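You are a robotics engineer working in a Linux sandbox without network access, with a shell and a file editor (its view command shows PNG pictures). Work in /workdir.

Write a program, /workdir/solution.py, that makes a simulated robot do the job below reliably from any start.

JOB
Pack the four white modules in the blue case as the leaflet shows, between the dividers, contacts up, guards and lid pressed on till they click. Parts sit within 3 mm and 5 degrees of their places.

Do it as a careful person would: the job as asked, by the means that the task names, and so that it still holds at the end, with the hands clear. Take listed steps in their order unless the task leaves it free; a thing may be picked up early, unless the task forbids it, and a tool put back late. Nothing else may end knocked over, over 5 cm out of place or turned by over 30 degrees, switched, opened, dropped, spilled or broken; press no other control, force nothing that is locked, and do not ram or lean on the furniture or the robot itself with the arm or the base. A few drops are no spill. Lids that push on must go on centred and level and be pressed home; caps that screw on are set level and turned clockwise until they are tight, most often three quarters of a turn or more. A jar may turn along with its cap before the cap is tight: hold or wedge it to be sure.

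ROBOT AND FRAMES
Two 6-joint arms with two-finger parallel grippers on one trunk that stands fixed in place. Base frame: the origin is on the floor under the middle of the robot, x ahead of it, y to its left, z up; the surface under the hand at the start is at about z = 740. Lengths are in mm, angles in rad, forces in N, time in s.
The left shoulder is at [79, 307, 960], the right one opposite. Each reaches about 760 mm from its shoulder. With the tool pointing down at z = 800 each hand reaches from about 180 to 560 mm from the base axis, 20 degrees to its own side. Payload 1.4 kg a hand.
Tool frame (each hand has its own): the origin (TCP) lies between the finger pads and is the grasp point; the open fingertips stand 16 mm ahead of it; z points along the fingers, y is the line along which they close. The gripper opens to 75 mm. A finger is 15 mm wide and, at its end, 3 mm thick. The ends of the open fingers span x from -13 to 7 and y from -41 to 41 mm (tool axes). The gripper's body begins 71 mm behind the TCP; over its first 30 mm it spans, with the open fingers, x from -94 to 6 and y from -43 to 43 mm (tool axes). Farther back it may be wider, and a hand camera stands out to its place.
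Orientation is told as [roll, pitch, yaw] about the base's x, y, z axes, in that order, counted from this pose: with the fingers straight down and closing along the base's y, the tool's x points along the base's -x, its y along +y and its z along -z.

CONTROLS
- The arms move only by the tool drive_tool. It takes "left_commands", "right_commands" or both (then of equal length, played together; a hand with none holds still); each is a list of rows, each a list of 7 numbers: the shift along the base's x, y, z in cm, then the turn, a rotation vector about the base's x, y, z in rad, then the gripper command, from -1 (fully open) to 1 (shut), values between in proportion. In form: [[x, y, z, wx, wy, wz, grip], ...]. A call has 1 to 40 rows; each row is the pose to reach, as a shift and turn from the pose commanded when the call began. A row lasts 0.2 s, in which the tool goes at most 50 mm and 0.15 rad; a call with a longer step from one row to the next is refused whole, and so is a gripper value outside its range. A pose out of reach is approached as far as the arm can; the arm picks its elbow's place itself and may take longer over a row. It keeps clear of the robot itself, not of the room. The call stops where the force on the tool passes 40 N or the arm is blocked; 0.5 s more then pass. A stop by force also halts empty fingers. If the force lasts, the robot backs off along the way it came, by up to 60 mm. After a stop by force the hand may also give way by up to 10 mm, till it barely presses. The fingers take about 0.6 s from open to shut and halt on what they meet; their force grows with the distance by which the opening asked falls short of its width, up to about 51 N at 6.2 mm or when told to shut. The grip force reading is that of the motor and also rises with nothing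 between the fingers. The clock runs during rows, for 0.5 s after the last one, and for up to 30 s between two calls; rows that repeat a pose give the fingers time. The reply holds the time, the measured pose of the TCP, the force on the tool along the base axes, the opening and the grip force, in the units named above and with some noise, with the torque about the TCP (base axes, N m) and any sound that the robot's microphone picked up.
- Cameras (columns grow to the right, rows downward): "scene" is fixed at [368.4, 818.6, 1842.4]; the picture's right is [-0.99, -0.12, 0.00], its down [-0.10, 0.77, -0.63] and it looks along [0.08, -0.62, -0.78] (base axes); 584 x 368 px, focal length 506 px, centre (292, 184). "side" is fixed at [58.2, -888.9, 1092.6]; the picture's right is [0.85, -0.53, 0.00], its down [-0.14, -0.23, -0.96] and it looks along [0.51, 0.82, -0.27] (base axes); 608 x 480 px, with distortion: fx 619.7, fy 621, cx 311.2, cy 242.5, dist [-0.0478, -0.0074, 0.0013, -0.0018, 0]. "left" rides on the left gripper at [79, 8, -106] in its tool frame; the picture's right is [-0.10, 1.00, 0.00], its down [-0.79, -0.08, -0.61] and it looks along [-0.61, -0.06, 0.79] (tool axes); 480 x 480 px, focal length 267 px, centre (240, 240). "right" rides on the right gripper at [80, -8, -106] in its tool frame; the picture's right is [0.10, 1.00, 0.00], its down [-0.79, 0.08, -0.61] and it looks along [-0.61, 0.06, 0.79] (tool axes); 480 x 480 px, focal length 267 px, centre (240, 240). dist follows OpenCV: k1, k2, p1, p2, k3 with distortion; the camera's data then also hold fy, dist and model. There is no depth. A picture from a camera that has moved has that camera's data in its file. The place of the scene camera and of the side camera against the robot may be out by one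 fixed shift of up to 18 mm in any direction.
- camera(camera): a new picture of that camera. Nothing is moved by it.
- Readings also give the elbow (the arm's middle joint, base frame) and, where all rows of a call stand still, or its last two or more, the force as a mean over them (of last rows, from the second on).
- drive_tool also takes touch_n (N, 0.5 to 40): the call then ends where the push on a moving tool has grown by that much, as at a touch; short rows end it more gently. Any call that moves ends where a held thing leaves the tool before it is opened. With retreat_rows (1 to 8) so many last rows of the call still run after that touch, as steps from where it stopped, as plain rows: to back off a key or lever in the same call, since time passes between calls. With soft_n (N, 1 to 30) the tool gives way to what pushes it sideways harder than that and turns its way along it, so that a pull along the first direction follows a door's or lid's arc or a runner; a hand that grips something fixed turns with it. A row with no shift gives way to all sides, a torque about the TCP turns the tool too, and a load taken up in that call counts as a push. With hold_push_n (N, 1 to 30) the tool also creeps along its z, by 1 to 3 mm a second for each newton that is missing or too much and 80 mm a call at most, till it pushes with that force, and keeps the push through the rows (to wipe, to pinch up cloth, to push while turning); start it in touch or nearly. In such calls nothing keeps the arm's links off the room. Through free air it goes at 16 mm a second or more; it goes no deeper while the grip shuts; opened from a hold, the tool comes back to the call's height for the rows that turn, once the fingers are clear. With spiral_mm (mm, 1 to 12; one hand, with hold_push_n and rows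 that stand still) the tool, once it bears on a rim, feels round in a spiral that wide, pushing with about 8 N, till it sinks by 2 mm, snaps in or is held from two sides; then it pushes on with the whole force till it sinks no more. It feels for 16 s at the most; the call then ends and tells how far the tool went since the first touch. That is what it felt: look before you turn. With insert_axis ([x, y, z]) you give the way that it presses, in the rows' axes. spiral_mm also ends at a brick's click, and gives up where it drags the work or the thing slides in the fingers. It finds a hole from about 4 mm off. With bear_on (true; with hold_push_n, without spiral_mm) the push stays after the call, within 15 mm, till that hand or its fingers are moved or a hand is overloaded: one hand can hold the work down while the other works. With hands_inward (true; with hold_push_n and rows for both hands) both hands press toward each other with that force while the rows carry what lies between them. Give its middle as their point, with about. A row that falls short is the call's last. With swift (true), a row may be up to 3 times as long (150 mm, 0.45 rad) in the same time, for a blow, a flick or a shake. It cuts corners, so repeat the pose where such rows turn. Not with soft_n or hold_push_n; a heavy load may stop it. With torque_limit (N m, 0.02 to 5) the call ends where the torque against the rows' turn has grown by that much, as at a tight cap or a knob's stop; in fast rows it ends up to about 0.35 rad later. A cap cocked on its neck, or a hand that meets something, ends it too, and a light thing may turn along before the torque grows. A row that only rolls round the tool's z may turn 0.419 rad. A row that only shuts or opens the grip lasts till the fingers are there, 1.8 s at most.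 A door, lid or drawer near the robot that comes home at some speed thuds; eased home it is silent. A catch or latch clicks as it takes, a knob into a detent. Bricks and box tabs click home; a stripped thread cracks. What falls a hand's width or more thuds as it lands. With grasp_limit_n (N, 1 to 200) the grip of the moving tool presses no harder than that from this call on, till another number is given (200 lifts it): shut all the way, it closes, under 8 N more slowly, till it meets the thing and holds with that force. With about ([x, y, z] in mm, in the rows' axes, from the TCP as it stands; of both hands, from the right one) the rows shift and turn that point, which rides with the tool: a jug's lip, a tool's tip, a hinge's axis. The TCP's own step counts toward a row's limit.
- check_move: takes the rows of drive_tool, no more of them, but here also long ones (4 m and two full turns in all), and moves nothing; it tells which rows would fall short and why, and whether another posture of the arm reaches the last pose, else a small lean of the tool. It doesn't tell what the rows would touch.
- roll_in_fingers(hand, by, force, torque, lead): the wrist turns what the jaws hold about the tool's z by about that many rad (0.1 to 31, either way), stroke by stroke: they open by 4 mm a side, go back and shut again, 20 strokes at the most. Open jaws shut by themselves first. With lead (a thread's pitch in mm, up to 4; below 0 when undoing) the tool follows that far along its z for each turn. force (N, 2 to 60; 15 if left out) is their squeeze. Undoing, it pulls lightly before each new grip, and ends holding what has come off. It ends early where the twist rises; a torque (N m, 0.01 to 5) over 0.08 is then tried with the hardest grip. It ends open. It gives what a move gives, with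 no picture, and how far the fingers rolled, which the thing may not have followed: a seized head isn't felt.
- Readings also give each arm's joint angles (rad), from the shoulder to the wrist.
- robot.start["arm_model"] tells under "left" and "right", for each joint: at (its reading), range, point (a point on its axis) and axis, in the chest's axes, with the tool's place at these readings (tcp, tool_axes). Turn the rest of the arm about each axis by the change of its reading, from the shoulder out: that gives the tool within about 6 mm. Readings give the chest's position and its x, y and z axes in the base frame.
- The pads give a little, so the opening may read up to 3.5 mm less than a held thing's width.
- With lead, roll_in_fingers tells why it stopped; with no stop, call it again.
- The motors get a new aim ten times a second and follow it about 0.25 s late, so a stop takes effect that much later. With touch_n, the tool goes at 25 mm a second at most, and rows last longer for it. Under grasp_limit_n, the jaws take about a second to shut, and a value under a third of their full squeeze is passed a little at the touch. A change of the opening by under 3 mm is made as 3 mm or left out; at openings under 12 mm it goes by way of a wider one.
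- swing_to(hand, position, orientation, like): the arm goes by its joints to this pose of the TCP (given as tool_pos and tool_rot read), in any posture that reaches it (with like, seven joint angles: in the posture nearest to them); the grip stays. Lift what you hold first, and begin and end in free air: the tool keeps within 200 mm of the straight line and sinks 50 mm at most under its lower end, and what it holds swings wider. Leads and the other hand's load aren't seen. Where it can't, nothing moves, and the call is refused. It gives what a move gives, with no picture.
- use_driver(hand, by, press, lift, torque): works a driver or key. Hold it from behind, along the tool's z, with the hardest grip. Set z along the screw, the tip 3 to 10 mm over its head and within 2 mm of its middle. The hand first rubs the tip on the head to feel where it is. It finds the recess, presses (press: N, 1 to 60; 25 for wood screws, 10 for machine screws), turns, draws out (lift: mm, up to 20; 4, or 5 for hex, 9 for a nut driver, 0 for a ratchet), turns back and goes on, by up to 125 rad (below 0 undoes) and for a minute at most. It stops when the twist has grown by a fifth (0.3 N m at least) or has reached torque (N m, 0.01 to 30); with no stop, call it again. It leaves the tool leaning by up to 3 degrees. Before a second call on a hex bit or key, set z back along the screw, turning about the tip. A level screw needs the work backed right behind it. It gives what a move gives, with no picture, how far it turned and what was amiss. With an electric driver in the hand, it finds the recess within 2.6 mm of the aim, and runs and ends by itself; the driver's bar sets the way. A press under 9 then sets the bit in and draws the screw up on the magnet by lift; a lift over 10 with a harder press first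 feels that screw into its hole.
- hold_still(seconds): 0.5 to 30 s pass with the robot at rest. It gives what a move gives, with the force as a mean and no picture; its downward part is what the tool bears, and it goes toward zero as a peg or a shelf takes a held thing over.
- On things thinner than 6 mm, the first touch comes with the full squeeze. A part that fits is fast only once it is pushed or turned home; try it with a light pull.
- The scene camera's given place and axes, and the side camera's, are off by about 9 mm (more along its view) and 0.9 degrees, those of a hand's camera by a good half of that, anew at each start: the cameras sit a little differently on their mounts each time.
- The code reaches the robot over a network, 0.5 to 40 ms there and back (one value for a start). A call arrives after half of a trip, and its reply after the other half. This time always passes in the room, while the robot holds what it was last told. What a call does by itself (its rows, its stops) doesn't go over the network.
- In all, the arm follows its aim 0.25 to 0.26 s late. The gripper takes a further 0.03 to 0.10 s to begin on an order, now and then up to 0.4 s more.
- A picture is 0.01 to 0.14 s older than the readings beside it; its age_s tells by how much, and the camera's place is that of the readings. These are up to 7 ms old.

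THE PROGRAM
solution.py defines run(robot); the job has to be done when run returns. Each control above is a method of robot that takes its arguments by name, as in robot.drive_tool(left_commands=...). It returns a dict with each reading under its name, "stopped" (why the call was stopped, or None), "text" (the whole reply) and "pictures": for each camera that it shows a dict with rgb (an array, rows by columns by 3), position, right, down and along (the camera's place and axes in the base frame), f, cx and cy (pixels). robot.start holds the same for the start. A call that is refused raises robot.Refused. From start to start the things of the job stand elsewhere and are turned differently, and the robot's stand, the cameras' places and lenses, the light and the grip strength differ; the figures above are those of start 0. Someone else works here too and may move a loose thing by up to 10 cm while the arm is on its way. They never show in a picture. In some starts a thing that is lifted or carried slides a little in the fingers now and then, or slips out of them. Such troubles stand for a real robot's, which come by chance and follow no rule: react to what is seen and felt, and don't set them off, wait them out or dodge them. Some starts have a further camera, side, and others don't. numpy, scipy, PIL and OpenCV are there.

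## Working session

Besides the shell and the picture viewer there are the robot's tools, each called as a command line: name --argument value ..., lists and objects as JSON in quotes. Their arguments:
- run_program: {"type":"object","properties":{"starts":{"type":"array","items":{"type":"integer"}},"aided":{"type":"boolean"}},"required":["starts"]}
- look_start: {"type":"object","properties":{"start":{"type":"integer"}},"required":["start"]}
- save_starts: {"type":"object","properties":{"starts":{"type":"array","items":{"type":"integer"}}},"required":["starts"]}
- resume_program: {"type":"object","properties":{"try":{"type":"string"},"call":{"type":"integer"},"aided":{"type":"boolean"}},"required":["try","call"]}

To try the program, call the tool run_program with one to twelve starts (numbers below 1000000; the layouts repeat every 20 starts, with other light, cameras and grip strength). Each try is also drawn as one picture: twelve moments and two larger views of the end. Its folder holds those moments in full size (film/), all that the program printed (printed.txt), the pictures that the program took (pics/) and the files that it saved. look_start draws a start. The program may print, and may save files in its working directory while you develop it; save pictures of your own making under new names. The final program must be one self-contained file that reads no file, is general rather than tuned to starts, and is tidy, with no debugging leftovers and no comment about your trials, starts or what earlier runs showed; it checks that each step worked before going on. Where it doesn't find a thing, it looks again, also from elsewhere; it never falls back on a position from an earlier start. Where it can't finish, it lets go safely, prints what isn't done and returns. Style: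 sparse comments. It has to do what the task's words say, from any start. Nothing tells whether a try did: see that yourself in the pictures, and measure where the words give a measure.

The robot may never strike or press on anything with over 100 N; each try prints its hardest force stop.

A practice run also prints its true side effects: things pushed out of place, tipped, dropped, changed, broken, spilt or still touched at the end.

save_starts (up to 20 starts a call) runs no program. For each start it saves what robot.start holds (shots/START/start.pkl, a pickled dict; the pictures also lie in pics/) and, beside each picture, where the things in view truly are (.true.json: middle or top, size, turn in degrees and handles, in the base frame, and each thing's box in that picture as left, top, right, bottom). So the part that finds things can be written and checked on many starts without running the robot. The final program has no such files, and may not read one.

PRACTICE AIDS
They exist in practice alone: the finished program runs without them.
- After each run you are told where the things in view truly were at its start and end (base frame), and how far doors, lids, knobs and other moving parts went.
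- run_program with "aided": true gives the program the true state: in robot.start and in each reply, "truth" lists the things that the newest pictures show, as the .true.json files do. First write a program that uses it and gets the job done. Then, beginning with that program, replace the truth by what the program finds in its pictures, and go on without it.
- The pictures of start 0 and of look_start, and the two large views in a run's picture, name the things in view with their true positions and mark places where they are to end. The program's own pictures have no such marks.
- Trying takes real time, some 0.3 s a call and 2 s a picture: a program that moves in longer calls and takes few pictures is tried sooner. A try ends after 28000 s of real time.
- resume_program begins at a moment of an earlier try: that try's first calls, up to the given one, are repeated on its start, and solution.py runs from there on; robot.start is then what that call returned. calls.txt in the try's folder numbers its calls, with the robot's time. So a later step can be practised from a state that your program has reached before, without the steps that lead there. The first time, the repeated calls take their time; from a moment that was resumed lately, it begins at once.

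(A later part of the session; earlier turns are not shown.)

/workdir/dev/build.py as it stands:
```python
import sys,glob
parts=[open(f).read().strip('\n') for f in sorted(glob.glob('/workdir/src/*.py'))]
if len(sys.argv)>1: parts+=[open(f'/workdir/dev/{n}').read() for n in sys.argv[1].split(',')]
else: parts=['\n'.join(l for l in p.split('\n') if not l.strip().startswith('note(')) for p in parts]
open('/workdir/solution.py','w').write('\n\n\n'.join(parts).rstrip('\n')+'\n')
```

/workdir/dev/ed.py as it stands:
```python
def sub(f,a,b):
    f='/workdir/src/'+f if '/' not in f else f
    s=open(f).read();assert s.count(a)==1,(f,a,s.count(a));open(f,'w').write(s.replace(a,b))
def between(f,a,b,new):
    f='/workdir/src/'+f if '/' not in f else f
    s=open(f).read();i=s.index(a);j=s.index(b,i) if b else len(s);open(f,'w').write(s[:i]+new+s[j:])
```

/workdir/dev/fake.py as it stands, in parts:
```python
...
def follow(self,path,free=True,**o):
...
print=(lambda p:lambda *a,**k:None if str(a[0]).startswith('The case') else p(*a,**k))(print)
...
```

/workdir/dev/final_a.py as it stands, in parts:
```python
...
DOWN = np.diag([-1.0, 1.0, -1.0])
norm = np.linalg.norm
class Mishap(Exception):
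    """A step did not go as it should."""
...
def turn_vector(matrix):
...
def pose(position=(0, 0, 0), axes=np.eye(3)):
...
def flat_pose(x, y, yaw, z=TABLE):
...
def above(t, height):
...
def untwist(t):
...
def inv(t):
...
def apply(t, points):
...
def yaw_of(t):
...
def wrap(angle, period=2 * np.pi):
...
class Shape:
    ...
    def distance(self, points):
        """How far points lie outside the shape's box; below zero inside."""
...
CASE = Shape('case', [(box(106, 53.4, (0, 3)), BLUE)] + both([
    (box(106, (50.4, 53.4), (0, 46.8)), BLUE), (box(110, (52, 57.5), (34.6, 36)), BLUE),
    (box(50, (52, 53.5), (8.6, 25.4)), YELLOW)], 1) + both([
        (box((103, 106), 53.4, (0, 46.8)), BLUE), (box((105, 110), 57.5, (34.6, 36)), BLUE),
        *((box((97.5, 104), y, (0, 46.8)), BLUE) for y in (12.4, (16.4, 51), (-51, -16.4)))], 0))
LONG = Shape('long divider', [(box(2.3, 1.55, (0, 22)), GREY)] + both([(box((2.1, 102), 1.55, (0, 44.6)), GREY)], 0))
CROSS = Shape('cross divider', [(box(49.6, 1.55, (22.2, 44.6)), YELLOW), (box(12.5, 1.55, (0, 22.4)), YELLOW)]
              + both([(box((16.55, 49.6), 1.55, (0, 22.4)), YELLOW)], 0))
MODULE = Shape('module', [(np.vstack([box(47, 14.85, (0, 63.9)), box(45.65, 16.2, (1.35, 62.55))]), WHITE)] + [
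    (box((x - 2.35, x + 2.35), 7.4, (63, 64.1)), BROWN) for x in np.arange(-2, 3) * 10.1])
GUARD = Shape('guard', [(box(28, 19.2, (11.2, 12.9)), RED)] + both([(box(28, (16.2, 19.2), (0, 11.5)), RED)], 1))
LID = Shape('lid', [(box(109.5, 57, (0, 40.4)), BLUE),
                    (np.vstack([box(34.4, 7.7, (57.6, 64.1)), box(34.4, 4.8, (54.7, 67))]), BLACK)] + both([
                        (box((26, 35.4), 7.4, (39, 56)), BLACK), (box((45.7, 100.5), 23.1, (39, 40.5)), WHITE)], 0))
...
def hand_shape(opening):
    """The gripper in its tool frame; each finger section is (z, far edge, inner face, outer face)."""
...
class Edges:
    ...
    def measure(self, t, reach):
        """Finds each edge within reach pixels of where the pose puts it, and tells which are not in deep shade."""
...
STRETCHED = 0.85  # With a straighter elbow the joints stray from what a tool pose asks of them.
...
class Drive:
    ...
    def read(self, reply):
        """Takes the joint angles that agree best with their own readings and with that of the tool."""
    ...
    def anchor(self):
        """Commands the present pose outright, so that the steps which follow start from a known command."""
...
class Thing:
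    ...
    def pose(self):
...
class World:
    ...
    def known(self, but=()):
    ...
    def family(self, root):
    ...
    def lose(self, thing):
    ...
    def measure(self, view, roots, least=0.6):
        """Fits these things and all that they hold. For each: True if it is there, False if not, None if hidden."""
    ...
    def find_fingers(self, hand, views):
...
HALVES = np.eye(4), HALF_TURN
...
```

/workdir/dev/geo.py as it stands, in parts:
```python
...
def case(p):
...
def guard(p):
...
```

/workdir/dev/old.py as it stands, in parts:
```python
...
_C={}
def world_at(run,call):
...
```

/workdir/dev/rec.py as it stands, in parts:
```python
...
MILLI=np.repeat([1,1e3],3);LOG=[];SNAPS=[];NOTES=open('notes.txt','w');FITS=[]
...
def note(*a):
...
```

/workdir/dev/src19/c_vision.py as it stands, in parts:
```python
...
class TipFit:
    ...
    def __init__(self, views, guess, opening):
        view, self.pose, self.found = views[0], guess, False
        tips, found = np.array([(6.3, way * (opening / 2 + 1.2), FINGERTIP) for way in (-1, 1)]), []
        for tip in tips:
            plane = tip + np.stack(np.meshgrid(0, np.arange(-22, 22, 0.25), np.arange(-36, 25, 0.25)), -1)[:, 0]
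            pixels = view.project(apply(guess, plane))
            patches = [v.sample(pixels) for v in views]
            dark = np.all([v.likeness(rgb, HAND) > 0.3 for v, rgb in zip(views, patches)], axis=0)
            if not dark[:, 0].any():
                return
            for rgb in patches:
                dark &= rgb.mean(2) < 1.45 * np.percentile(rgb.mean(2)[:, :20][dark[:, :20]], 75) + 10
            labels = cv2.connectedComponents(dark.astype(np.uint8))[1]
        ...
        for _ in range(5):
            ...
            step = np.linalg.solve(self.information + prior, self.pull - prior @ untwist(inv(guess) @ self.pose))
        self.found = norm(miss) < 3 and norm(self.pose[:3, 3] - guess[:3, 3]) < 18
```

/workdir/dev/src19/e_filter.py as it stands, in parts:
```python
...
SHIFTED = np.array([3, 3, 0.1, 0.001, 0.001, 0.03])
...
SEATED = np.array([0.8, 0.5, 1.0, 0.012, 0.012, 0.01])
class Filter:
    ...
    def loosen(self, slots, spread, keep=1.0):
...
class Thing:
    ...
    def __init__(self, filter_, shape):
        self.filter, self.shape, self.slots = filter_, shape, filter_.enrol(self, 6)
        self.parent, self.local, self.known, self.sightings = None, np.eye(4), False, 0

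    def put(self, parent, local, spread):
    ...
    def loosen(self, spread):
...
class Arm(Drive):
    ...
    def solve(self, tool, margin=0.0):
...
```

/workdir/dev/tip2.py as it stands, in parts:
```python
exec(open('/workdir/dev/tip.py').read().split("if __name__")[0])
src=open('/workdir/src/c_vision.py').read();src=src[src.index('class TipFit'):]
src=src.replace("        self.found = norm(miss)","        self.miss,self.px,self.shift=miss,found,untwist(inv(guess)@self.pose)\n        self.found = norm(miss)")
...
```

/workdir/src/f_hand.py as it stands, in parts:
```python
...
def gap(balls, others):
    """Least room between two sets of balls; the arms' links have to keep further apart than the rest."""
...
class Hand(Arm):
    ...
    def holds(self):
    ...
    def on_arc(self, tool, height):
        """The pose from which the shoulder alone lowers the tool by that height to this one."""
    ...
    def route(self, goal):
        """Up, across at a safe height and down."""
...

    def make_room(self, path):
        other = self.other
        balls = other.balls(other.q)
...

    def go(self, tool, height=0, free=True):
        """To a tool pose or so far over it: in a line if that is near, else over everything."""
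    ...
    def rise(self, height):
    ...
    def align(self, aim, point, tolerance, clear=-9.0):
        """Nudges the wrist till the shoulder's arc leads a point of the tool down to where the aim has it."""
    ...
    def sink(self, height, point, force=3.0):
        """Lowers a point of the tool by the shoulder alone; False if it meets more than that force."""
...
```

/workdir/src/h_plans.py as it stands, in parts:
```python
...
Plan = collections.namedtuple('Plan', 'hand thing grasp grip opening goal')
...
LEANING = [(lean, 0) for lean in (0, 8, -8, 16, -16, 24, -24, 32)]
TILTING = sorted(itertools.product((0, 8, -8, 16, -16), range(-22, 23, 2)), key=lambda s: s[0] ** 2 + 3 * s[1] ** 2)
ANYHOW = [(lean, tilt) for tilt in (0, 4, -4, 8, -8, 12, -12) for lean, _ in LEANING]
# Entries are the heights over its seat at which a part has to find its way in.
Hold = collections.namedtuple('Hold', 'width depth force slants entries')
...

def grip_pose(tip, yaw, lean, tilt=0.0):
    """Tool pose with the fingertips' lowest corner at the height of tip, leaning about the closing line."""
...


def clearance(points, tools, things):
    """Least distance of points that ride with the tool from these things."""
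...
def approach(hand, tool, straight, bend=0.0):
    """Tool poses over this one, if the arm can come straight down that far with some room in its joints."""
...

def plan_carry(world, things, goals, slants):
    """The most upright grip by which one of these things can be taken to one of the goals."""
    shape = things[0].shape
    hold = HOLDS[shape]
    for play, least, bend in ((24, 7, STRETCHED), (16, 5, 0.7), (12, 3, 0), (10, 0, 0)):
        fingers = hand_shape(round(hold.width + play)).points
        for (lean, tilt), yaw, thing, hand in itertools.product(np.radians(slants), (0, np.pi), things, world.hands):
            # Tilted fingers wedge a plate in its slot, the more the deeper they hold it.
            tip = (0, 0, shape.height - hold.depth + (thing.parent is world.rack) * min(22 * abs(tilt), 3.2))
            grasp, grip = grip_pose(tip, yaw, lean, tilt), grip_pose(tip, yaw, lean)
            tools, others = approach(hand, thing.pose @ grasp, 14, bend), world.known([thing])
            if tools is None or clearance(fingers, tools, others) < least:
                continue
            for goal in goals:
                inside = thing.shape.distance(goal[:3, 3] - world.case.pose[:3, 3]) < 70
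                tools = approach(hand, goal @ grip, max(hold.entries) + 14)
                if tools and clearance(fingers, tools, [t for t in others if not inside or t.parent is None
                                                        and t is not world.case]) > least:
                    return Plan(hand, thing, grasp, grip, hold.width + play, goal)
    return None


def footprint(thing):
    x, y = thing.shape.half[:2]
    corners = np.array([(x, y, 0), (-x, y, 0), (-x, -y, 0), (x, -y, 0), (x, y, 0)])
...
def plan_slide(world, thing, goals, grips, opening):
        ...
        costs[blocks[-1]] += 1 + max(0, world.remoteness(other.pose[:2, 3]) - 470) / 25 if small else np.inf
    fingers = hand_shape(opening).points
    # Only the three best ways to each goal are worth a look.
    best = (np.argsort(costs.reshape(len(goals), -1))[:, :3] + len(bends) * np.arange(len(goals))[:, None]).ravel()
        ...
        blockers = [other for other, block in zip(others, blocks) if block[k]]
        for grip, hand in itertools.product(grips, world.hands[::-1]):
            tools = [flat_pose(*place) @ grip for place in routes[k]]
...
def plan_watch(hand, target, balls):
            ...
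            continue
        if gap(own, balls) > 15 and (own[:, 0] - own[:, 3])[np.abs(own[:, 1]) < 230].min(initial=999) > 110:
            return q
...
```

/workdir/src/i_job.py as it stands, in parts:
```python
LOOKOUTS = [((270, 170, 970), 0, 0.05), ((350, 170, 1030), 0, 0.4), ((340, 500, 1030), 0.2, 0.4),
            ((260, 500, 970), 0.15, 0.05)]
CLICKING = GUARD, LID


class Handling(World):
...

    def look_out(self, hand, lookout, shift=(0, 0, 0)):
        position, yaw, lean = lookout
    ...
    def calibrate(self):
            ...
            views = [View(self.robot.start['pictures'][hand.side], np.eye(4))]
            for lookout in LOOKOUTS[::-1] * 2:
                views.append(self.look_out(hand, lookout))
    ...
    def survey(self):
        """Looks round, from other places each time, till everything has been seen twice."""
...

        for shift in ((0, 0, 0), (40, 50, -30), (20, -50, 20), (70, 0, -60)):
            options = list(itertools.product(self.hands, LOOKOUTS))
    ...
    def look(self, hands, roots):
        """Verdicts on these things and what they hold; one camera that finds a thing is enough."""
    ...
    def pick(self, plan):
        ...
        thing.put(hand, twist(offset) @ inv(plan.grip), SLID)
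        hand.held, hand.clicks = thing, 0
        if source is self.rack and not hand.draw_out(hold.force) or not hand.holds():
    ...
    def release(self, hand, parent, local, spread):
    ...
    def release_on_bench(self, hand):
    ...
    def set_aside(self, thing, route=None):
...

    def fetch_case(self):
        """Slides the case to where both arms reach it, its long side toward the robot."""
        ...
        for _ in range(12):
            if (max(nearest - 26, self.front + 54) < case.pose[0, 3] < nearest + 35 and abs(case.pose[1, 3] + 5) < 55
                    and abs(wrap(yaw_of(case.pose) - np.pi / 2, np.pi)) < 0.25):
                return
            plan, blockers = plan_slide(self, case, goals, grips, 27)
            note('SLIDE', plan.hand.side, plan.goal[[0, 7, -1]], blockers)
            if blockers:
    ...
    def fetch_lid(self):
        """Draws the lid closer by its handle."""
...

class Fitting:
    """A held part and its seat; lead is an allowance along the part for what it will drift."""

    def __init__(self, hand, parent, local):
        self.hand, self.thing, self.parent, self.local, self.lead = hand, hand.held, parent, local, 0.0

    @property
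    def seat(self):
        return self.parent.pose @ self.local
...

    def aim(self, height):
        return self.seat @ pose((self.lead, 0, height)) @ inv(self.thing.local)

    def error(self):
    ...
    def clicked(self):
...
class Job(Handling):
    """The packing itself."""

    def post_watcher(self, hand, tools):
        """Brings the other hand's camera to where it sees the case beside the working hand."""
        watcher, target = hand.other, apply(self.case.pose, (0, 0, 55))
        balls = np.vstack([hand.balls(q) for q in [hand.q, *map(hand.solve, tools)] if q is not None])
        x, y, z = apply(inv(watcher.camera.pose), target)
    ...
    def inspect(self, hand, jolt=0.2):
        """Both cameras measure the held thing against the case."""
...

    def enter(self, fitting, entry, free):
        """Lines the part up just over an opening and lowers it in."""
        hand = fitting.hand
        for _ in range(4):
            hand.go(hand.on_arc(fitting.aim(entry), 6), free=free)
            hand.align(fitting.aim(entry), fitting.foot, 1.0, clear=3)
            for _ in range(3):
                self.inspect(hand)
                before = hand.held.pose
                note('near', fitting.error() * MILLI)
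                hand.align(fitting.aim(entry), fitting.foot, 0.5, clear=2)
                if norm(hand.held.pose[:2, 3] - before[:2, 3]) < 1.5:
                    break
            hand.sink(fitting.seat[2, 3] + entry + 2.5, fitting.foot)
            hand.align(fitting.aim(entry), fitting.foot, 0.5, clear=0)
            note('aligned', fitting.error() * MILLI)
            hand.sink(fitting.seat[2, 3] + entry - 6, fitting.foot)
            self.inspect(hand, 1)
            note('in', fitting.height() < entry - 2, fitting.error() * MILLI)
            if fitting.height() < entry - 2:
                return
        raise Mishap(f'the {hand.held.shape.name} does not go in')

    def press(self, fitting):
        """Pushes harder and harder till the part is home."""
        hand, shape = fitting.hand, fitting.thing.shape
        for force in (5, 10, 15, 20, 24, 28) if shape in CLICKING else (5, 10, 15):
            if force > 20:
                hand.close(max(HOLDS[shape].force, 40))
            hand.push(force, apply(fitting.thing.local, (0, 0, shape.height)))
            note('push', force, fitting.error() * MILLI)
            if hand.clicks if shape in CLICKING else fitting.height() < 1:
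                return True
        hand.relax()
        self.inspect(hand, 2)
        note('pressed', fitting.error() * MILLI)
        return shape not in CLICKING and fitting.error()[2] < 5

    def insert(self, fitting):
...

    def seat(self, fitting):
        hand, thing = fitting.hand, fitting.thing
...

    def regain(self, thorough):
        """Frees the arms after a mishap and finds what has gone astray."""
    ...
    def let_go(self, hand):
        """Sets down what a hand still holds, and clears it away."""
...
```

```bash
cd /workdir && cat dev/fake.py; cat > /tmp/a.py <<'E'
exec(open('/workdir/dev/lib.py').read());exec(open('/workdir/dev/old.py').read())
J,v=world_at('031_start168',1719);print(J.front,J.case.pose[:3,3],J.lid.pose[:3,3],yaw_of(J.lid.pose))
J,v=world_at('031_start167',777)
seat=J.case.pose@pose((0,0,37))
for t in J.things:
    if t.shape is GUARD: p=apply(inv(seat)@t.pose,GUARD.box);print(p.min(0),p.max(0))
print(untwist(inv(seat)@J.lid.pose))
for r,c in (('031_start164',676),('031_start160',723),('031_start162',657)):
    J,v=world_at(r,c);seat=J.case.pose@pose((0,0,37))
    p=np.vstack([apply(inv(seat)@t.pose,GUARD.box) for t in J.things if t.shape is GUARD]);print(r,p.min(0),p.max(0),untwist(inv(seat)@J.lid.pose))
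E
python3 /tmp/a.py
```

```text
# kinematic dry run of planner on true layouts (no vision)
exec(open('/workdir/dev/lib.py').read())
NAMES={'case':'transit case','lid':'case lid','module':'white module','guard':'contact guard','long divider':'long divider','cross divider':'cross divider'}
def note(*a):
    if a[0]=='down': return
    if a[0]=='MISHAP': raise AssertionError(a[1])
    if VERB and a[0].isupper(): print('  ',*[np.round(x,2).tolist() if isinstance(x,np.ndarray) else x.shape.name if isinstance(x,Thing) else [y.shape.name for y in x] if isinstance(x,list) else x for x in a])
MILLI=1;VERB='-v' in sys.argv
def follow(self,path,free=True,**o):
    for q in path:
        STAT['gap']=min(STAT['gap'],gap(self.balls(q),self.other.balls(self.other.q)))
    self.q=np.array(path[-1]);STAT['rows']+=len(path);return True
Hand.follow=follow;Hand.play=lambda s,*a,**k:True;Hand.align=lambda s,*a,**k:True;Hand.feed=lambda s,t,h,*a,**k:(setattr(s,"q",s.upward(s.solve(t,-.06),h)[-1]),True)[1]
def sink(s,h,p,force=3):
    if s.held and s.held.shape in(GUARD,MODULE) and h<TABLE: h=TABLE
    s.q=s.q+SHOULDER*(apply(s.pose,p)[2]-h)/s.lever(s.q);return True
Hand.sink=sink;Hand.holds=lambda s:True;Hand.reply=collections.defaultdict(int);Hand.anchor=lambda s:setattr(s,'adrift',False)
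Hand.draw_out=lambda s,f:(s.rise(16),True)[1];Hand.level=Hand.pinch=lambda *a:None;Hand.push=lambda s,*a:setattr(s,'clicks',1)
Job.look=lambda s,*a,**k:collections.defaultdict(lambda:True);Job.snap=lambda s,h:None;Job.study=lambda s,*a:None;Job.survey=lambda s:None
for nm in('set_aside','drag','post_watcher'):
    def w(old,nm):
        def f(*a,**k): STAT[nm]=STAT.get(nm,0)+1;assert STAT[nm]<30;return old(*a,**k)
        return f
    setattr(Job,nm,w(getattr(Job,nm),nm))
_pc=plan_carry
def plan_carry(w,t,*a,**k):
    p=_pc(w,t,*a,**k)
    if p: r=p.grasp[:3,2];STAT['leans'].append('%s%s%d/%d'%(t[0].shape.name[0],p.hand.side[0].upper(),np.degrees(np.arcsin(abs(r[0])))+.5,np.degrees(np.arcsin(abs(r[1])))+.5))
    return p
_pw=plan_watch
def plan_watch(*a):
    q=_pw(*a);STAT['blind']=STAT.get('blind',0)+(q is None);return q
print=(lambda p:lambda *a,**k:None if str(a[0]).startswith('The case') else p(*a,**k))(print)
def setup(s):
    class R: start=pickle.load(open(f'/workdir/shots/{s%20}/start.pkl','rb'))
    J=Job(R);L=layout(s%20)
    for t in J.things:
        if t.shape in(RACK,LONG,CROSS): continue
        u=[u for u in L if u['name']==NAMES[t.shape.name]]
        if not u: print('missing',t.shape.name);continue
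        L.remove(u[0]);t.put(None,flat_pose(*u[0]['centre'][:2],np.radians(u[0]['yaw'])),SHIFTED)
    c=[u for u in L if u['name']=='cross divider'][0]['centre'];J.rack.put(None,flat_pose(c[0]+45,c[1],-np.pi/2),SHIFTED);J.front=c[0]-240;J.ends=[c[1]-840,c[1]+330]
    if '-r' in sys.argv:
        g=np.random.default_rng(s);W=pose((*g.normal(0,7,2),0),turn((0,0,g.normal(0,.02))))
        for t in J.things:
            if t.parent is None: t.local=W@t.local@flat_pose(*g.normal(0,2,2),g.normal(0,.02),0)
        J.front+=W[0,3]+g.normal(0,3)
    for h in J.hands: h.q=h.home;h.adrift=False
    J.calibrate=lambda:None
    return J
if __name__=='__main__':
  for s in [int(a) for a in sys.argv[1:] if a[0]!='-'] or range(20):
    STAT=dict(gap=999,rows=0,leans=[]);J=setup(s);t0=time.time()
    try: J.work();r='ok'
    except (Mishap,AssertionError) as e: r=repr(e)
    print(s,r,'gap %.0f aside %d drag %d blind %d %.0fs'%(STAT['gap'],STAT.get('set_aside',0),STAT.get('drag',0),STAT.get('blind',0),time.time()-t0),' '.join(l for l in STAT['leans'] if not l.endswith('L0/0') and not l.endswith('R0/0')),flush=True)
291.0 [342.4   0.3 741.3] [ 609.4 -362.4  739.7] -1.5251946297655574
[21.5 14.6 20.5] [77.6 53.1 33.7]
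[ 19.5 -51.6  19.8] [ 75.7 -13.1  33.2]
[-78.8  14.3  20.4] [-22.7  52.8  33.5]
[-79.  -51.7  19.7] [-22.7 -13.1  33.1]
[ 3.4  2.  44.7  0.  -0.  -0. ]
031_start164 [-78.7 -53.7  19.5] [79.1 52.9 33.8] [-2.1 -0.7 48.9  0.   0.   3.1]
031_start160 [-76.5 -53.7  19.8] [79.  52.1 33.8] [-0.2  0.7 46.9  0.  -0.  -3.1]
031_start162 [-78.5 -51.7  19.7] [76.9 53.3 33.7] [ 0.1  1.6 46.8  0.  -0.   0. ]
```

```bash
cd /workdir && cp -r src dev/src31 && python3 - <<'E'
exec(open('dev/ed.py').read())
# A: calibration from five views
sub('c_vision.py',"norm(self.pose[:3, 3] - guess[:3, 3]) < 18","norm(self.pose[:3, 3] - guess[:3, 3]) < 30")
sub('i_job.py',"CLICKING = GUARD, LID\n","""SHIFTS = (0, 0, 0), (40, 50, -30), (20, -50, 20), (70, 0, -60)
CLICKING = GUARD, LID
# Offsets along and across a part, tried in turn where it does not find its opening.
PROBES = np.array([(0, 0), (0, 0), (0, 1), (0, -1), (1, 0), (-1, 0), (0, 2), (0, -2), (1, 1), (-1, -1), (1, -1), (-1, 1)])
""")
sub('i_job.py',"def look_out(self, hand, lookout, shift=(0, 0, 0)):","def look_out(self, hand, lookout, shift):")
between('i_job.py',"            for lookout in LOOKOUTS[::-1] * 2:","                    break","""            for shift in SHIFTS:
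                views += [self.look_out(hand, lookout, shift) for lookout in LOOKOUTS[::-1]]
                if self.find_fingers(hand, views[-5:]):
""")
sub('i_job.py',"for shift in ((0, 0, 0), (40, 50, -30), (20, -50, 20), (70, 0, -60)):","for shift in SHIFTS:")
# planner
between('h_plans.py',"def plan_carry","def footprint",'''def plan_carry(world, things, goals, slants):
    """The most upright grip by which one of these things can be taken to one of the goals."""
    shape = things[0].shape
    hold, hands = HOLDS[shape], [hand for hand in world.hands if not hand.held]
    for play, least, bend in ((24, 7, STRETCHED), (16, 5, 0.7), (12, 3, 0), (10, 0, 0)):
        fingers = hand_shape(round(hold.width + play)).points
        for (lean, tilt), yaw, thing, hand in itertools.product(np.radians(slants), (0, np.pi), things, hands):
            # Tilted fingers wedge a plate in its slot, the more the deeper they hold it.
            depth = hold.depth - (thing.parent is world.rack) * min(22 * abs(tilt), 3.2)
            tip = (hold.shift * np.cos(yaw), 0, shape.height - depth)
            grasp, grip = grip_pose(tip, yaw, lean, tilt), grip_pose(tip, yaw, lean)
            tools, others = approach(hand, thing.pose @ grasp, 14, bend), world.known([thing])
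            if tools is None or clearance(fingers, tools, others) < least:
                continue
            for goal in goals:
                inside = thing.shape.distance(goal[:3, 3] - world.case.pose[:3, 3]) < 70
                tools = approach(hand, goal @ grip, max(hold.entries) + 14, max(bend, 0.7))
                if tools and clearance(fingers, tools, [t for t in others if not inside or t.parent is None
                                                        and t is not world.case]) > least:
                    return Plan(hand, thing, grasp, grip, hold.width + play, goal)
    return None


''')
between('h_plans.py',"# Entries are","def grip_pose",'''# The shift keeps the fingers between the long dividers; entries are heights at which a part has to find its way in.
Hold = collections.namedtuple('Hold', 'width depth shift force slants entries')
HOLDS = {LONG: Hold(3.1, 11, 0, 60, TILTING, (43,)), CROSS: Hold(3.1, 11, -3.5, 60, TILTING, (44, 23)),
         MODULE: Hold(32.4, 14, 0, 30, LEANING, (45,)), GUARD: Hold(38.4, 9.5, 0, 28, LEANING, (11.5,)),
         LID: Hold(15.4, 19, 0, 60, LEANING[:5], (34, 11)), CASE: Hold(3.0, 8, 0, 40, (), ())}


''')
sub('h_plans.py',"""    fingers = hand_shape(opening).points
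    # Only""","""    fingers, hands = hand_shape(opening).points, [hand for hand in world.hands[::-1] if not hand.held]
    grips = [grip for grip in grips if clearance(fingers, [thing.pose @ grip], world.family(thing)[1:]) > 0.5]
    # Only""")
sub('h_plans.py',"itertools.product(grips, world.hands[::-1])","itertools.product(grips, hands)")
between('h_plans.py',"        if gap(own, balls) > 15 and",None,"""        if gap(own, balls) < 15 or (own[:, 0] - own[:, 3])[np.abs(own[:, 1]) < 230].min(initial=999) < 110:
            continue
        if hand.other.clear_of(hand.route(q)):
            return q
    return None
""")
between('f_hand.py',"    def make_room","    def go(",'''    def clear_of(self, path):
        """Whether the other arm can take this path past this one."""
        balls = self.balls(self.q)
        return all(gap(self.other.balls(q), balls) >= 10 for q in path)

    def make_room(self, path):
        other = self.other
        if np.abs(other.q - other.home).max() > 0.2 and not other.clear_of(path):
            other.follow(other.route(other.home))

''')
E
cp dev/fake.py /tmp/fake.py; (timeout 550 python3 dev/fake.py -r 160 161 162 163 164 165 166 167 168 169 > /tmp/f1.txt 2>&1 &) ; timeout 550 python3 dev/fake.py -r 170 171 172 173 174 175 176 177 178 179 > /tmp/f2.txt 2>&1; sleep 15; cat /tmp/f1.txt /tmp/f2.txt
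```

```text
160 ok gap 15 aside 1 drag 2 blind 0 5s lL0/18 lL0/8 mR16/0 gL8/0 gL16/0
161 ok gap 15 aside 2 drag 2 blind 0 6s lL0/20 lL0/10 mR16/0 gL16/0
162 ok gap 14 aside 2 drag 2 blind 0 5s gL8/0 lL0/18 lL0/8 mR16/0 gL16/0
163 ok gap 15 aside 3 drag 2 blind 0 6s lL8/8 mR8/0 gL8/0
164 ok gap 11 aside 1 drag 2 blind 0 5s lL0/22 lL0/12 cL0/2 mR16/0 mR16/0 gL16/0
165 ok gap 17 aside 2 drag 2 blind 0 5s lL0/22 lL16/13 cL8/6 mR8/0 mR16/0 gL8/0 gL16/0 gL24/0
166 ok gap 15 aside 2 drag 2 blind 0 6s mR8/0 gR8/0
167 ok gap 15 aside 3 drag 2 blind 0 8s lL0/10 gL8/0
168 ok gap 15 aside 2 drag 2 blind 0 6s lL0/18 lL0/8 mR8/0
169 ok gap 14 aside 2 drag 2 blind 0 7s lL8/14 lL16/10 cL8/4 mR8/0 mR16/0 gR8/0
170 ok gap 15 aside 2 drag 1 blind 0 6s lL0/8 gL16/0 gL8/0
171 ok gap 18 aside 5 drag 2 blind 0 7s gR16/0 lR16/12 lR8/8 cR0/2 gR16/0
172 ok gap 14 aside 2 drag 2 blind 0 6s lL0/18 lL8/6 mR16/0 gL16/0
173 ok gap 12 aside 2 drag 2 blind 0 6s lL0/8 mR8/0 gL8/0
174 ok gap 15 aside 3 drag 2 blind 0 6s lL0/20 lL8/10 cL0/2 mR16/0 gL16/0 gL16/0
175 ok gap 16 aside 4 drag 2 blind 0 7s lR16/13 lR8/8 cR0/4 mR16/0
176 ok gap 14 aside 2 drag 2 blind 0 6s lL0/20 lL0/10 mR16/0 gL16/0
177 ok gap 14 aside 2 drag 2 blind 0 7s lL0/14 lL0/4 mR8/0 gL16/0
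178 ok gap 14 aside 3 drag 2 blind 0 6s lL0/18 lL0/8 mR16/0
179 ok gap 15 aside 2 drag 2 blind 0 6s lL0/22 lL8/10 cL0/2 mR16/0 mR16/0 gL16/0
```

```bash
cd /workdir && python3 - <<'E'
exec(open('dev/ed.py').read())
between('i_job.py',"class Fitting:","    @property\n    def seat",'''class Fitting:
    """A held part and its seat; lead is an allowance along the part for what it will drift."""

    def __init__(self, hand, parent, local):
        self.hand, self.thing, self.parent, self.local, self.lead = hand, hand.held, parent, local, 0.0

''')
sub('i_job.py','''    def aim(self, height):
        return self.seat @ pose((self.lead, 0, height)) @ inv(self.thing.local)
''','''    def aim(self, height, x=0.0, y=0.0):
        return self.seat @ pose((self.lead + x, y, height)) @ inv(self.thing.local)
''')
between('i_job.py',"    def enter(self","    def press(self",'''    def enter(self, fitting, entry, free):
        """Lines the part up just over an opening and lowers it in."""
        hand, thing = fitting.hand, fitting.thing

        def aim():
            x, y = 0.85 * PROBES[thing.misses % len(PROBES)]
            if thing.shape is LID and free:
                guards = [guard for guard in self.family(self.case) if guard.shape is GUARD]
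                sides = np.vstack([apply(inv(fitting.seat) @ guard.pose, GUARD.box) for guard in guards])[:, 1]
                y += (sides.min() + sides.max()) / 2
            return fitting.aim(entry, x, y)

        for _ in range(6):
            hand.go(hand.on_arc(aim(), 6), free=free)
            hand.align(aim(), fitting.foot, 1.0, clear=3)
            for _ in range(3):
                self.inspect(hand)
                before = thing.pose
                note('near', fitting.error() * MILLI)
                hand.align(aim(), fitting.foot, 0.5, clear=2)
                if norm(thing.pose[:2, 3] - before[:2, 3]) < 1.5:
                    break
            hand.sink(fitting.seat[2, 3] + entry + 2.5, fitting.foot)
            hand.align(aim(), fitting.foot, 0.5, clear=0)
            note('aligned', fitting.error() * MILLI, untwist(inv(fitting.seat) @ aim() @ thing.local)[:2])
            hand.sink(fitting.seat[2, 3] + entry - 6, fitting.foot, force=3 + min(thing.misses, 3))
            self.inspect(hand, 1)
            note('in', fitting.height() < entry - 2, fitting.error() * MILLI)
            thing.misses += 1
            if fitting.height() < entry - 2:
                thing.misses = 0
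                return
        raise Mishap(f'the {thing.shape.name} does not go in')

''')
sub('e_filter.py',"self.parent, self.local, self.known, self.sightings = None, np.eye(4), False, 0","self.parent, self.local, self.known, self.sightings, self.misses = None, np.eye(4), False, 0, 0")
sub('i_job.py',"return shape not in CLICKING and fitting.error()[2] < 5","return shape not in CLICKING and fitting.error()[2] < 9")
between('i_job.py',"    def seat(self, fitting):","    def regain(self",'''    def find_seated(self, fitting):
        """Looks for a part that has left the fingers: in its seat, or caught at an opening over it."""
        hand, thing = fitting.hand, fitting.thing
        for height in (0, 0, *HOLDS[thing.shape].entries[::-1]):
            thing.put(fitting.parent, above(fitting.local, height), SEATED)
            self.case.loosen(SHIFTED)
            verdict = self.look([hand, hand.other], [self.case])[thing]
            note('seated', verdict, fitting.error() * MILLI)
            if verdict:
                return
            hand.rise(15)
        self.lose(thing)
        raise Mishap(f'the {thing.shape.name} does not sit in its place')

    def seat(self, fitting):
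        hand, thing, grip = fitting.hand, fitting.thing, inv(fitting.thing.local)
        try:
            if not fitting.clicked():
                self.insert(fitting)
        except Mishap:
            # A part that slips out right over its seat may well have dropped into it.
            if hand.holds() or norm(fitting.error()[:2]) > 12:
                raise
            note('SLIPPED', fitting.error() * MILLI)
        note('pushed', hand.clicks, fitting.error() * MILLI)
        self.release(hand, fitting.parent, fitting.local, SEATED)
        if hand.adrift:
            hand.anchor()
        self.find_seated(fitting)
        if not fitting.clicked() and (thing.shape in CLICKING or fitting.error()[2] > 3):
            self.pick(Plan(hand, thing, grip, grip, HOLDS[thing.shape].width + 14, None))
            raise Mishap(f'the {thing.shape.name} is not home')

    def take(self, shape, seats):
        """Picks up a part of this shape with a hand that can bring it to its seat."""
        things = [thing for thing in self.known() if thing.shape is shape and thing.parent in (None, self.rack)]
        if shape is LONG:
            things = [max(things, key=lambda thing: thing.pose[0, 3])]
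        for remedy in range(5):
            plan = plan_carry(self, things, seats(), HOLDS[shape].slants)
            if plan:
                note('PACK', shape.name, plan.hand.side, plan.thing.pose[:3, 3], turn_vector(plan.grasp[:3, :3] @ DOWN))
                self.pick(plan)
                return plan.hand
            if remedy % 2:
                self.fetch_case()
            elif shape is LID:
                self.fetch_lid()
            elif shape in (MODULE, GUARD):
                self.set_aside(things[0])
        raise Mishap(f'no hand can take a {shape.name} to its place')

    def pack(self, shape, parent, place):
        places = [place @ half for half in HALVES]
        hand = next((hand for hand in self.hands if hand.held), None)
        hand = hand or self.take(shape, lambda: [parent.pose @ local for local in places])
        thing = hand.held
        ways = [(hand.solve(parent.pose @ local @ inv(thing.local)), local) for local in places]
        ways = [(abs(q[5]), local) for q, local in ways if q is not None]
        if not ways:
            self.fetch_case()
            raise Mishap(f'the {shape.name} cannot be brought to its place')
        self.seat(Fitting(hand, parent, min(ways, key=lambda way: way[0])[1]))
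        return thing

''')
sub('i_job.py',"if (max(nearest - 26, self.front + 54) < case.pose[0, 3] < nearest + 35 and abs(case.pose[1, 3] + 5) < 55","if (max(nearest - 30, self.front + 45) < case.pose[0, 3] < nearest + 35 and abs(case.pose[1, 3] + 5) < 55")
E
sed -n '/def regain/,$p' src/i_job.py
```

```text
    def regain(self, thorough):
        """Frees the arms after a mishap and finds what has gone astray."""
        for hand in sorted(self.hands, key=lambda hand: hand.adrift):
            if hand.held and not hand.holds():
                note('DROPPED', hand.held, hand.held.pose[:3, 3])
                self.lose(hand.held)
                hand.held = None
            elif hand.held is self.case:
                self.release_on_bench(hand)
            fast = hand.held and hand.held.shape in CLICKING and hand.clicks
            if hand.adrift and not fast:
                hand.rise(25)
                hand.anchor()
            if thorough and not hand.held:
                hand.travel(hand.home)
        self.survey()

    def attempt(self, step, *details):
        for count in range(10):
            try:
                self.regain(thorough=count > 1)
                return step(*details)
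            except Mishap as mishap:
                note('MISHAP', mishap)
                if count == 9 or isinstance(mishap, Lost):
                    raise

    def let_go(self, hand):
        """Sets down what a hand still holds, and clears it away."""
        if hand.held is self.case or hand.held and hand.clicks:
            self.release_on_bench(hand)
        elif hand.held:
            spots = [spot for spot in free_spots(self, hand.held) if approach(hand, spot @ inv(hand.held.local), 20)]
            if spots:
                self.put_down(hand, spots[0])
            else:
                hand.sink(TABLE, hand.held.local[:3, 3])
                self.release_on_bench(hand)
        hand.travel(hand.home)

    def work(self):
        stages = [(LONG, pose((0, y, 4.5))) for y in (14.4, -14.4)] + [(CROSS, flat_pose(0, 0, np.pi / 2, 4.5))]
        stages += [(MODULE, pose((x, y, 3))) for x in (49.5, -49.5) for y in (33.2, -33.2)]
        stages += [(GUARD, pose((0, 0, 52.7)))] * 4 + [(LID, pose((0, 0, 37)))]
        bare = []
        try:
            self.calibrate()
            self.attempt(self.fetch_case)
            while stages:
                shape, place = stages[0]
                thing = self.attempt(self.pack, shape, bare.pop(0) if shape is GUARD else self.case, place)
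                bare += [thing] * (shape is MODULE)
                stages.pop(0)
        except Mishap as mishap:
            left = collections.Counter(shape.name for shape, _ in stages)
            print(f'Stopped: {mishap}. Not packed:', ', '.join(f'{count} x {name}' for name, count in left.items()))
        else:
            print('The case is packed and its lid has clicked.')
        for hand in sorted(self.hands, key=lambda hand: bool(hand.held)) * 2:
            with contextlib.suppress(Mishap):
                self.let_go(hand)


def run(robot):
    Job(robot).work()
```

```bash
cd /workdir && python3 - <<'E'
exec(open('dev/ed.py').read())
sub('i_job.py','''            self.pick(Plan(hand, thing, grip, grip, HOLDS[thing.shape].width + 14, None))
''','')
sub('i_job.py',"hand, thing, grip = fitting.hand, fitting.thing, inv(fitting.thing.local)","hand, thing = fitting.hand, fitting.thing")
between('i_job.py',"    def take(self","    def regain(self",'''    def take(self, shape, parent, places):
        """Picks up a part of this shape with a hand that can bring it to its seat."""
        for thing in self.family(self.case)[1:]:
            if thing not in self.packed:
                return self.pick(thing.plan._replace(grasp=thing.plan.grip))
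        things = [thing for thing in self.known() if thing.shape is shape and thing.parent in (None, self.rack)]
        if shape is LONG:
            things = [max(things, key=lambda thing: thing.pose[0, 3])]
        for _ in range(4):
            plan = plan_carry(self, things, [parent.pose @ place for place in places], HOLDS[shape].slants)
            if plan:
                note('PACK', shape.name, plan.hand.side, plan.thing.pose[:3, 3], turn_vector(plan.grasp[:3, :3] @ DOWN))
                return self.pick(plan)
            self.fetch_case(slack=12)
            if shape is LID:
                self.fetch_lid()
            elif shape not in PLATES:
                self.set_aside(things[0])
        raise Mishap(f'no hand can take a {shape.name} to its place')

    def pack(self, shape, parent, place):
        places = [place @ half for half in HALVES]
        if not any(hand.held for hand in self.hands):
            self.take(shape, parent, places)
        hand = self.left if self.left.held else self.right
        thing = hand.held
        ways = [(hand.solve(parent.pose @ local @ inv(thing.local)), local) for local in places]
        ways = [(abs(q[5]), local) for q, local in ways if q is not None]
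        if not ways:
            self.fetch_case()
            raise Mishap(f'the {shape.name} cannot be brought to its place')
        self.seat(Fitting(hand, parent, min(ways, key=lambda way: way[0])[1]))
        self.packed.append(thing)

''')
sub('i_job.py','''    """The packing itself."""
''','''    """The packing itself."""

    def __init__(self, robot):
        super().__init__(robot)
        self.packed = []
''')
sub('i_job.py',"CLICKING = GUARD, LID\n","PLATES, CLICKING = (LONG, CROSS), (GUARD, LID)\n")
sub('i_job.py',"hand.held, hand.clicks = thing, 0","hand.held, hand.clicks, thing.plan = thing, 0, plan")
sub('e_filter.py',"self.parent, self.local, self.known, self.sightings, self.misses = None, np.eye(4), False, 0, 0","self.parent, self.local, self.known, self.sightings = None, np.eye(4), False, 0\n        self.plan, self.misses = None, 0")
sub('i_job.py',"    def fetch_case(self):","    def fetch_case(self, slack=0):")
between('i_job.py',"            if (max(nearest - 30","                return\n            plan, blockers","""            x, y = case.pose[:2, 3]
            if (max(nearest - 26, self.front + 50) - slack < x < nearest + 35 + slack and abs(y + 5) < 55 + slack
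                    and abs(wrap(yaw_of(case.pose) - np.pi / 2, np.pi)) < 0.25 + slack / 100):
""")
between('i_job.py',"    def regain(self","    def let_go(self",'''    def regain(self, failures):
        """Frees the arms after a mishap and finds what has gone astray."""
        for hand in sorted(self.hands, key=lambda hand: hand.adrift):
            if hand.held and not hand.holds():
                note('DROPPED', hand.held, hand.held.pose[:3, 3])
                self.lose(hand.held)
                hand.held = None
            elif hand.held is self.case:
                self.release_on_bench(hand)
            if hand.held and hand.held.shape in CLICKING and hand.clicks:
                continue
            if hand.adrift:
                hand.rise(25)
                hand.anchor()
            if failures > 1 and not hand.held or failures in (3, 6) and hand.held.shape not in PLATES:
                self.let_go(hand)
        self.survey()

    def attempt(self, step, *details):
        for failures in range(10):
            try:
                self.regain(failures)
                return step(*details)
            except Mishap as mishap:
                note('MISHAP', mishap)
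                if failures == 9 or isinstance(mishap, Lost):
                    raise

''')
between('i_job.py',"        stages = [(LONG","        else:\n            print('The case is",'''        stages = [(LONG, pose((0, y, 4.5))) for y in (14.4, -14.4)] + [(CROSS, flat_pose(0, 0, np.pi / 2, 4.5))]
        stages += [(MODULE, pose((x, y, 3))) for x in (49.5, -49.5) for y in (33.2, -33.2)]
        stages += [(GUARD, pose((0, 0, 52.7)))] * 4 + [(LID, pose((0, 0, 37)))]
        try:
            self.calibrate()
            self.attempt(self.fetch_case)
            for shape, place in stages:
                # Each guard goes on the module that was packed four steps before it.
                self.attempt(self.pack, shape, self.packed[-4] if shape is GUARD else self.case, place)
        except Mishap as mishap:
            left = collections.Counter(shape.name for shape, _ in stages[len(self.packed):])
            print(f'Stopped: {mishap}. Not packed:', ', '.join(f'{count} x {name}' for name, count in left.items()))
''')
E
python3 dev/fake.py -r 161 167 168 171 175; cat > /tmp/b.py <<'E'
exec(open('/workdir/dev/lib.py').read());exec(open('/workdir/dev/old.py').read())
def note(*a): print(*a)
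J,v=world_at('031_start163',226)
st,L,S=_C['031_start163']
print([c for c in S if c>157][:6])
for c in [c for c in S if c>157][:8]:
    J,v=world_at('031_start163',c)
    t=[t for t in J.things if t.shape is LONG and t.parent is None][0]
    res=[]
    for y in (14.4,-14.4):
      for h in (0,43):
        J,v=world_at('031_start163',c);t=[t for t in J.things if t.shape is LONG and t.parent is None][0]
        t.put(J.case,pose((0,y,4.5+h)),SEATED);res.append(J.measure(v,[J.case])[t])
    print(c,res)
E
python3 /tmp/b.py
```

```text
161 ok gap 15 aside 2 drag 2 blind 0 6s lL0/20 lL0/10 mR16/0 gL16/0
167 ok gap 15 aside 3 drag 2 blind 0 7s lL0/10 gL8/0
168 ok gap 15 aside 2 drag 2 blind 0 5s lL0/18 lL0/8 mR8/0
171 ok gap 18 aside 5 drag 2 blind 0 8s gR16/0 lR16/12 lR8/8 cR0/2 gR16/0
175 ok gap 16 aside 4 drag 2 blind 0 7s lR16/13 lR8/8 cR0/4 mR16/0
[164, 166, 168, 170, 172, 174]
164 [True, False, False, False]
166 [True, False, False, False]
168 [True, True, False, False]
170 [True, True, False, False]
172 [None, None, None, None]
174 [None, None, None, None]
176 [None, None, None, None]
178 [None, None, None, None]
```

```bash
cd /workdir && for r in 019_start47 019_start49 019_start52 019_start40 029_start149; do echo == $r; grep -B4 -A5 DROPPED runs/$r/notes.txt | cut -c1-130; done; python3 dev/build.py rec.py
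```

```text
== 019_start47
70 ASIDE guard left [372.57  34.47] [480. 370.] [0. 0. 0.]
79 pick error [ 0.02 -0.64 -0.5  -0.   -0.    0.01]
83 STOPPED stopped in row 36 (left hand): the held thing left the tool; the commanded pose is now the measured one
83 MISHAP the left arm did not get to its aim
83 DROPPED guard [477.43 373.86 796.28]
91 SLIDE right [[ 497.5  -149.99    1.3 ] [ 421.25  -97.5     1.36] [ 345.    -45.      1.42]] []
100 pick error [ 0.97  0.11  1.23 -0.01  0.    0.  ]
109 PACK long divider left [541.2  125.42 748.74] [0.   0.   3.14]
118 pick error [-0.31 -0.46  1.07 -0.    0.   -0.  ]
129 watch [ 0.02 -0.6   2.53  0.69  0.84 -0.99]
== 019_start49
521 PACK guard left [492.08 242.52 740.  ] [0. 0. 0.]
529 pick error [ 0.79 -0.61  0.62 -0.   -0.    0.  ]
533 STOPPED stopped in row 12 (left hand): the held thing left the tool; the commanded pose is now the measured one
533 MISHAP the left arm did not get to its aim
533 DROPPED guard [493.88 242.84 833.25]
541 PACK guard left [495.89 241.04 739.99] [0. 0. 0.]
550 pick error [ 0.17 -0.36  0.51 -0.   -0.   -0.  ]
556 hover [  1.08  -3.31  26.38 -10.5   -9.42  -2.24]
560 near [-0.33  1.15 14.98  5.35  4.03 -3.55]
565 aligned [ 0.32  1.03 14.51  3.33 -0.1  -2.92]
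== 019_start52
51 pick error [-0.38 -0.27 -0.05  0.01  0.    0.  ]
55 STOPPED stopped in row 16 (left hand): the held thing left the tool; the commanded pose is now the measured one
55 TEXT heard: thud
55 MISHAP the left arm did not get to its aim
55 DROPPED guard [417.54  57.69 827.17]
63 SLIDE right [[ 581.66 -110.48   -0.73] [ 487.33  -57.74   -1.15] [ 393.     -5.     -1.57]] [guard]
63 ASIDE guard left [415.38  53.22] [377. 450.] [0. 0. 0.]
71 pick error [-0.33  0.14 -0.06  0.    0.   -0.  ]
85 SLIDE right [[ 581.62 -110.26   -0.73] [ 487.31  -57.63   -1.15] [ 393.     -5.     -1.57]] []
94 pick error [-0.33  0.04  0.83 -0.    0.   -0.  ]
== 019_start40
404 PACK module right [ 443.51 -362.5   739.88] [0. 0. 0.]
414 pick error [-0.44 -0.3   1.07 -0.    0.    0.  ]
419 STOPPED stopped in row 7 (right hand): the held thing left the tool; the commanded pose is now the measured one
419 MISHAP the right arm did not get to its aim
421 DROPPED module [ 444.03 -362.67  788.27]
427 PACK module right [ 444.14 -362.72  739.96] [0. 0. 0.]
435 pick error [ 0.49 -0.87  2.27  0.    0.    0.  ]
440 watch [ 0.21 -0.8   2.64  0.57  1.01 -1.04]
443 hover [-0.11  0.63 61.32  6.46 10.07 -1.33]
449 near [  4.33  -2.77  57.9  -15.19 -19.28   3.45]
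== 029_start149
324 PACK module right [ 316.27 -506.89  740.12] [0. 0. 0.]
334 pick error [ 0.4   0.05  0.73 -0.    0.01  0.  ] 1.87
336 STOPPED stopped in row 7 (right hand): the held thing left the tool; the commanded pose is now the measured one
336 MISHAP the right arm did not get to its aim
338 DROPPED module [ 314.8  -506.19  789.92]
344 PACK module right [ 317.22 -506.78  740.  ] [0. 0. 0.]
356 pick error [ 0.   -0.5   0.36 -0.   -0.   -0.  ] 1.87
358 watch [ 0.2  -0.03  2.29  0.43  0.84  0.28]
361 hover [-1.64  3.25 65.06  6.   12.97 -8.04]
366 near [  1.78  -0.18  48.19 -11.37  -8.75   4.3 ]
```

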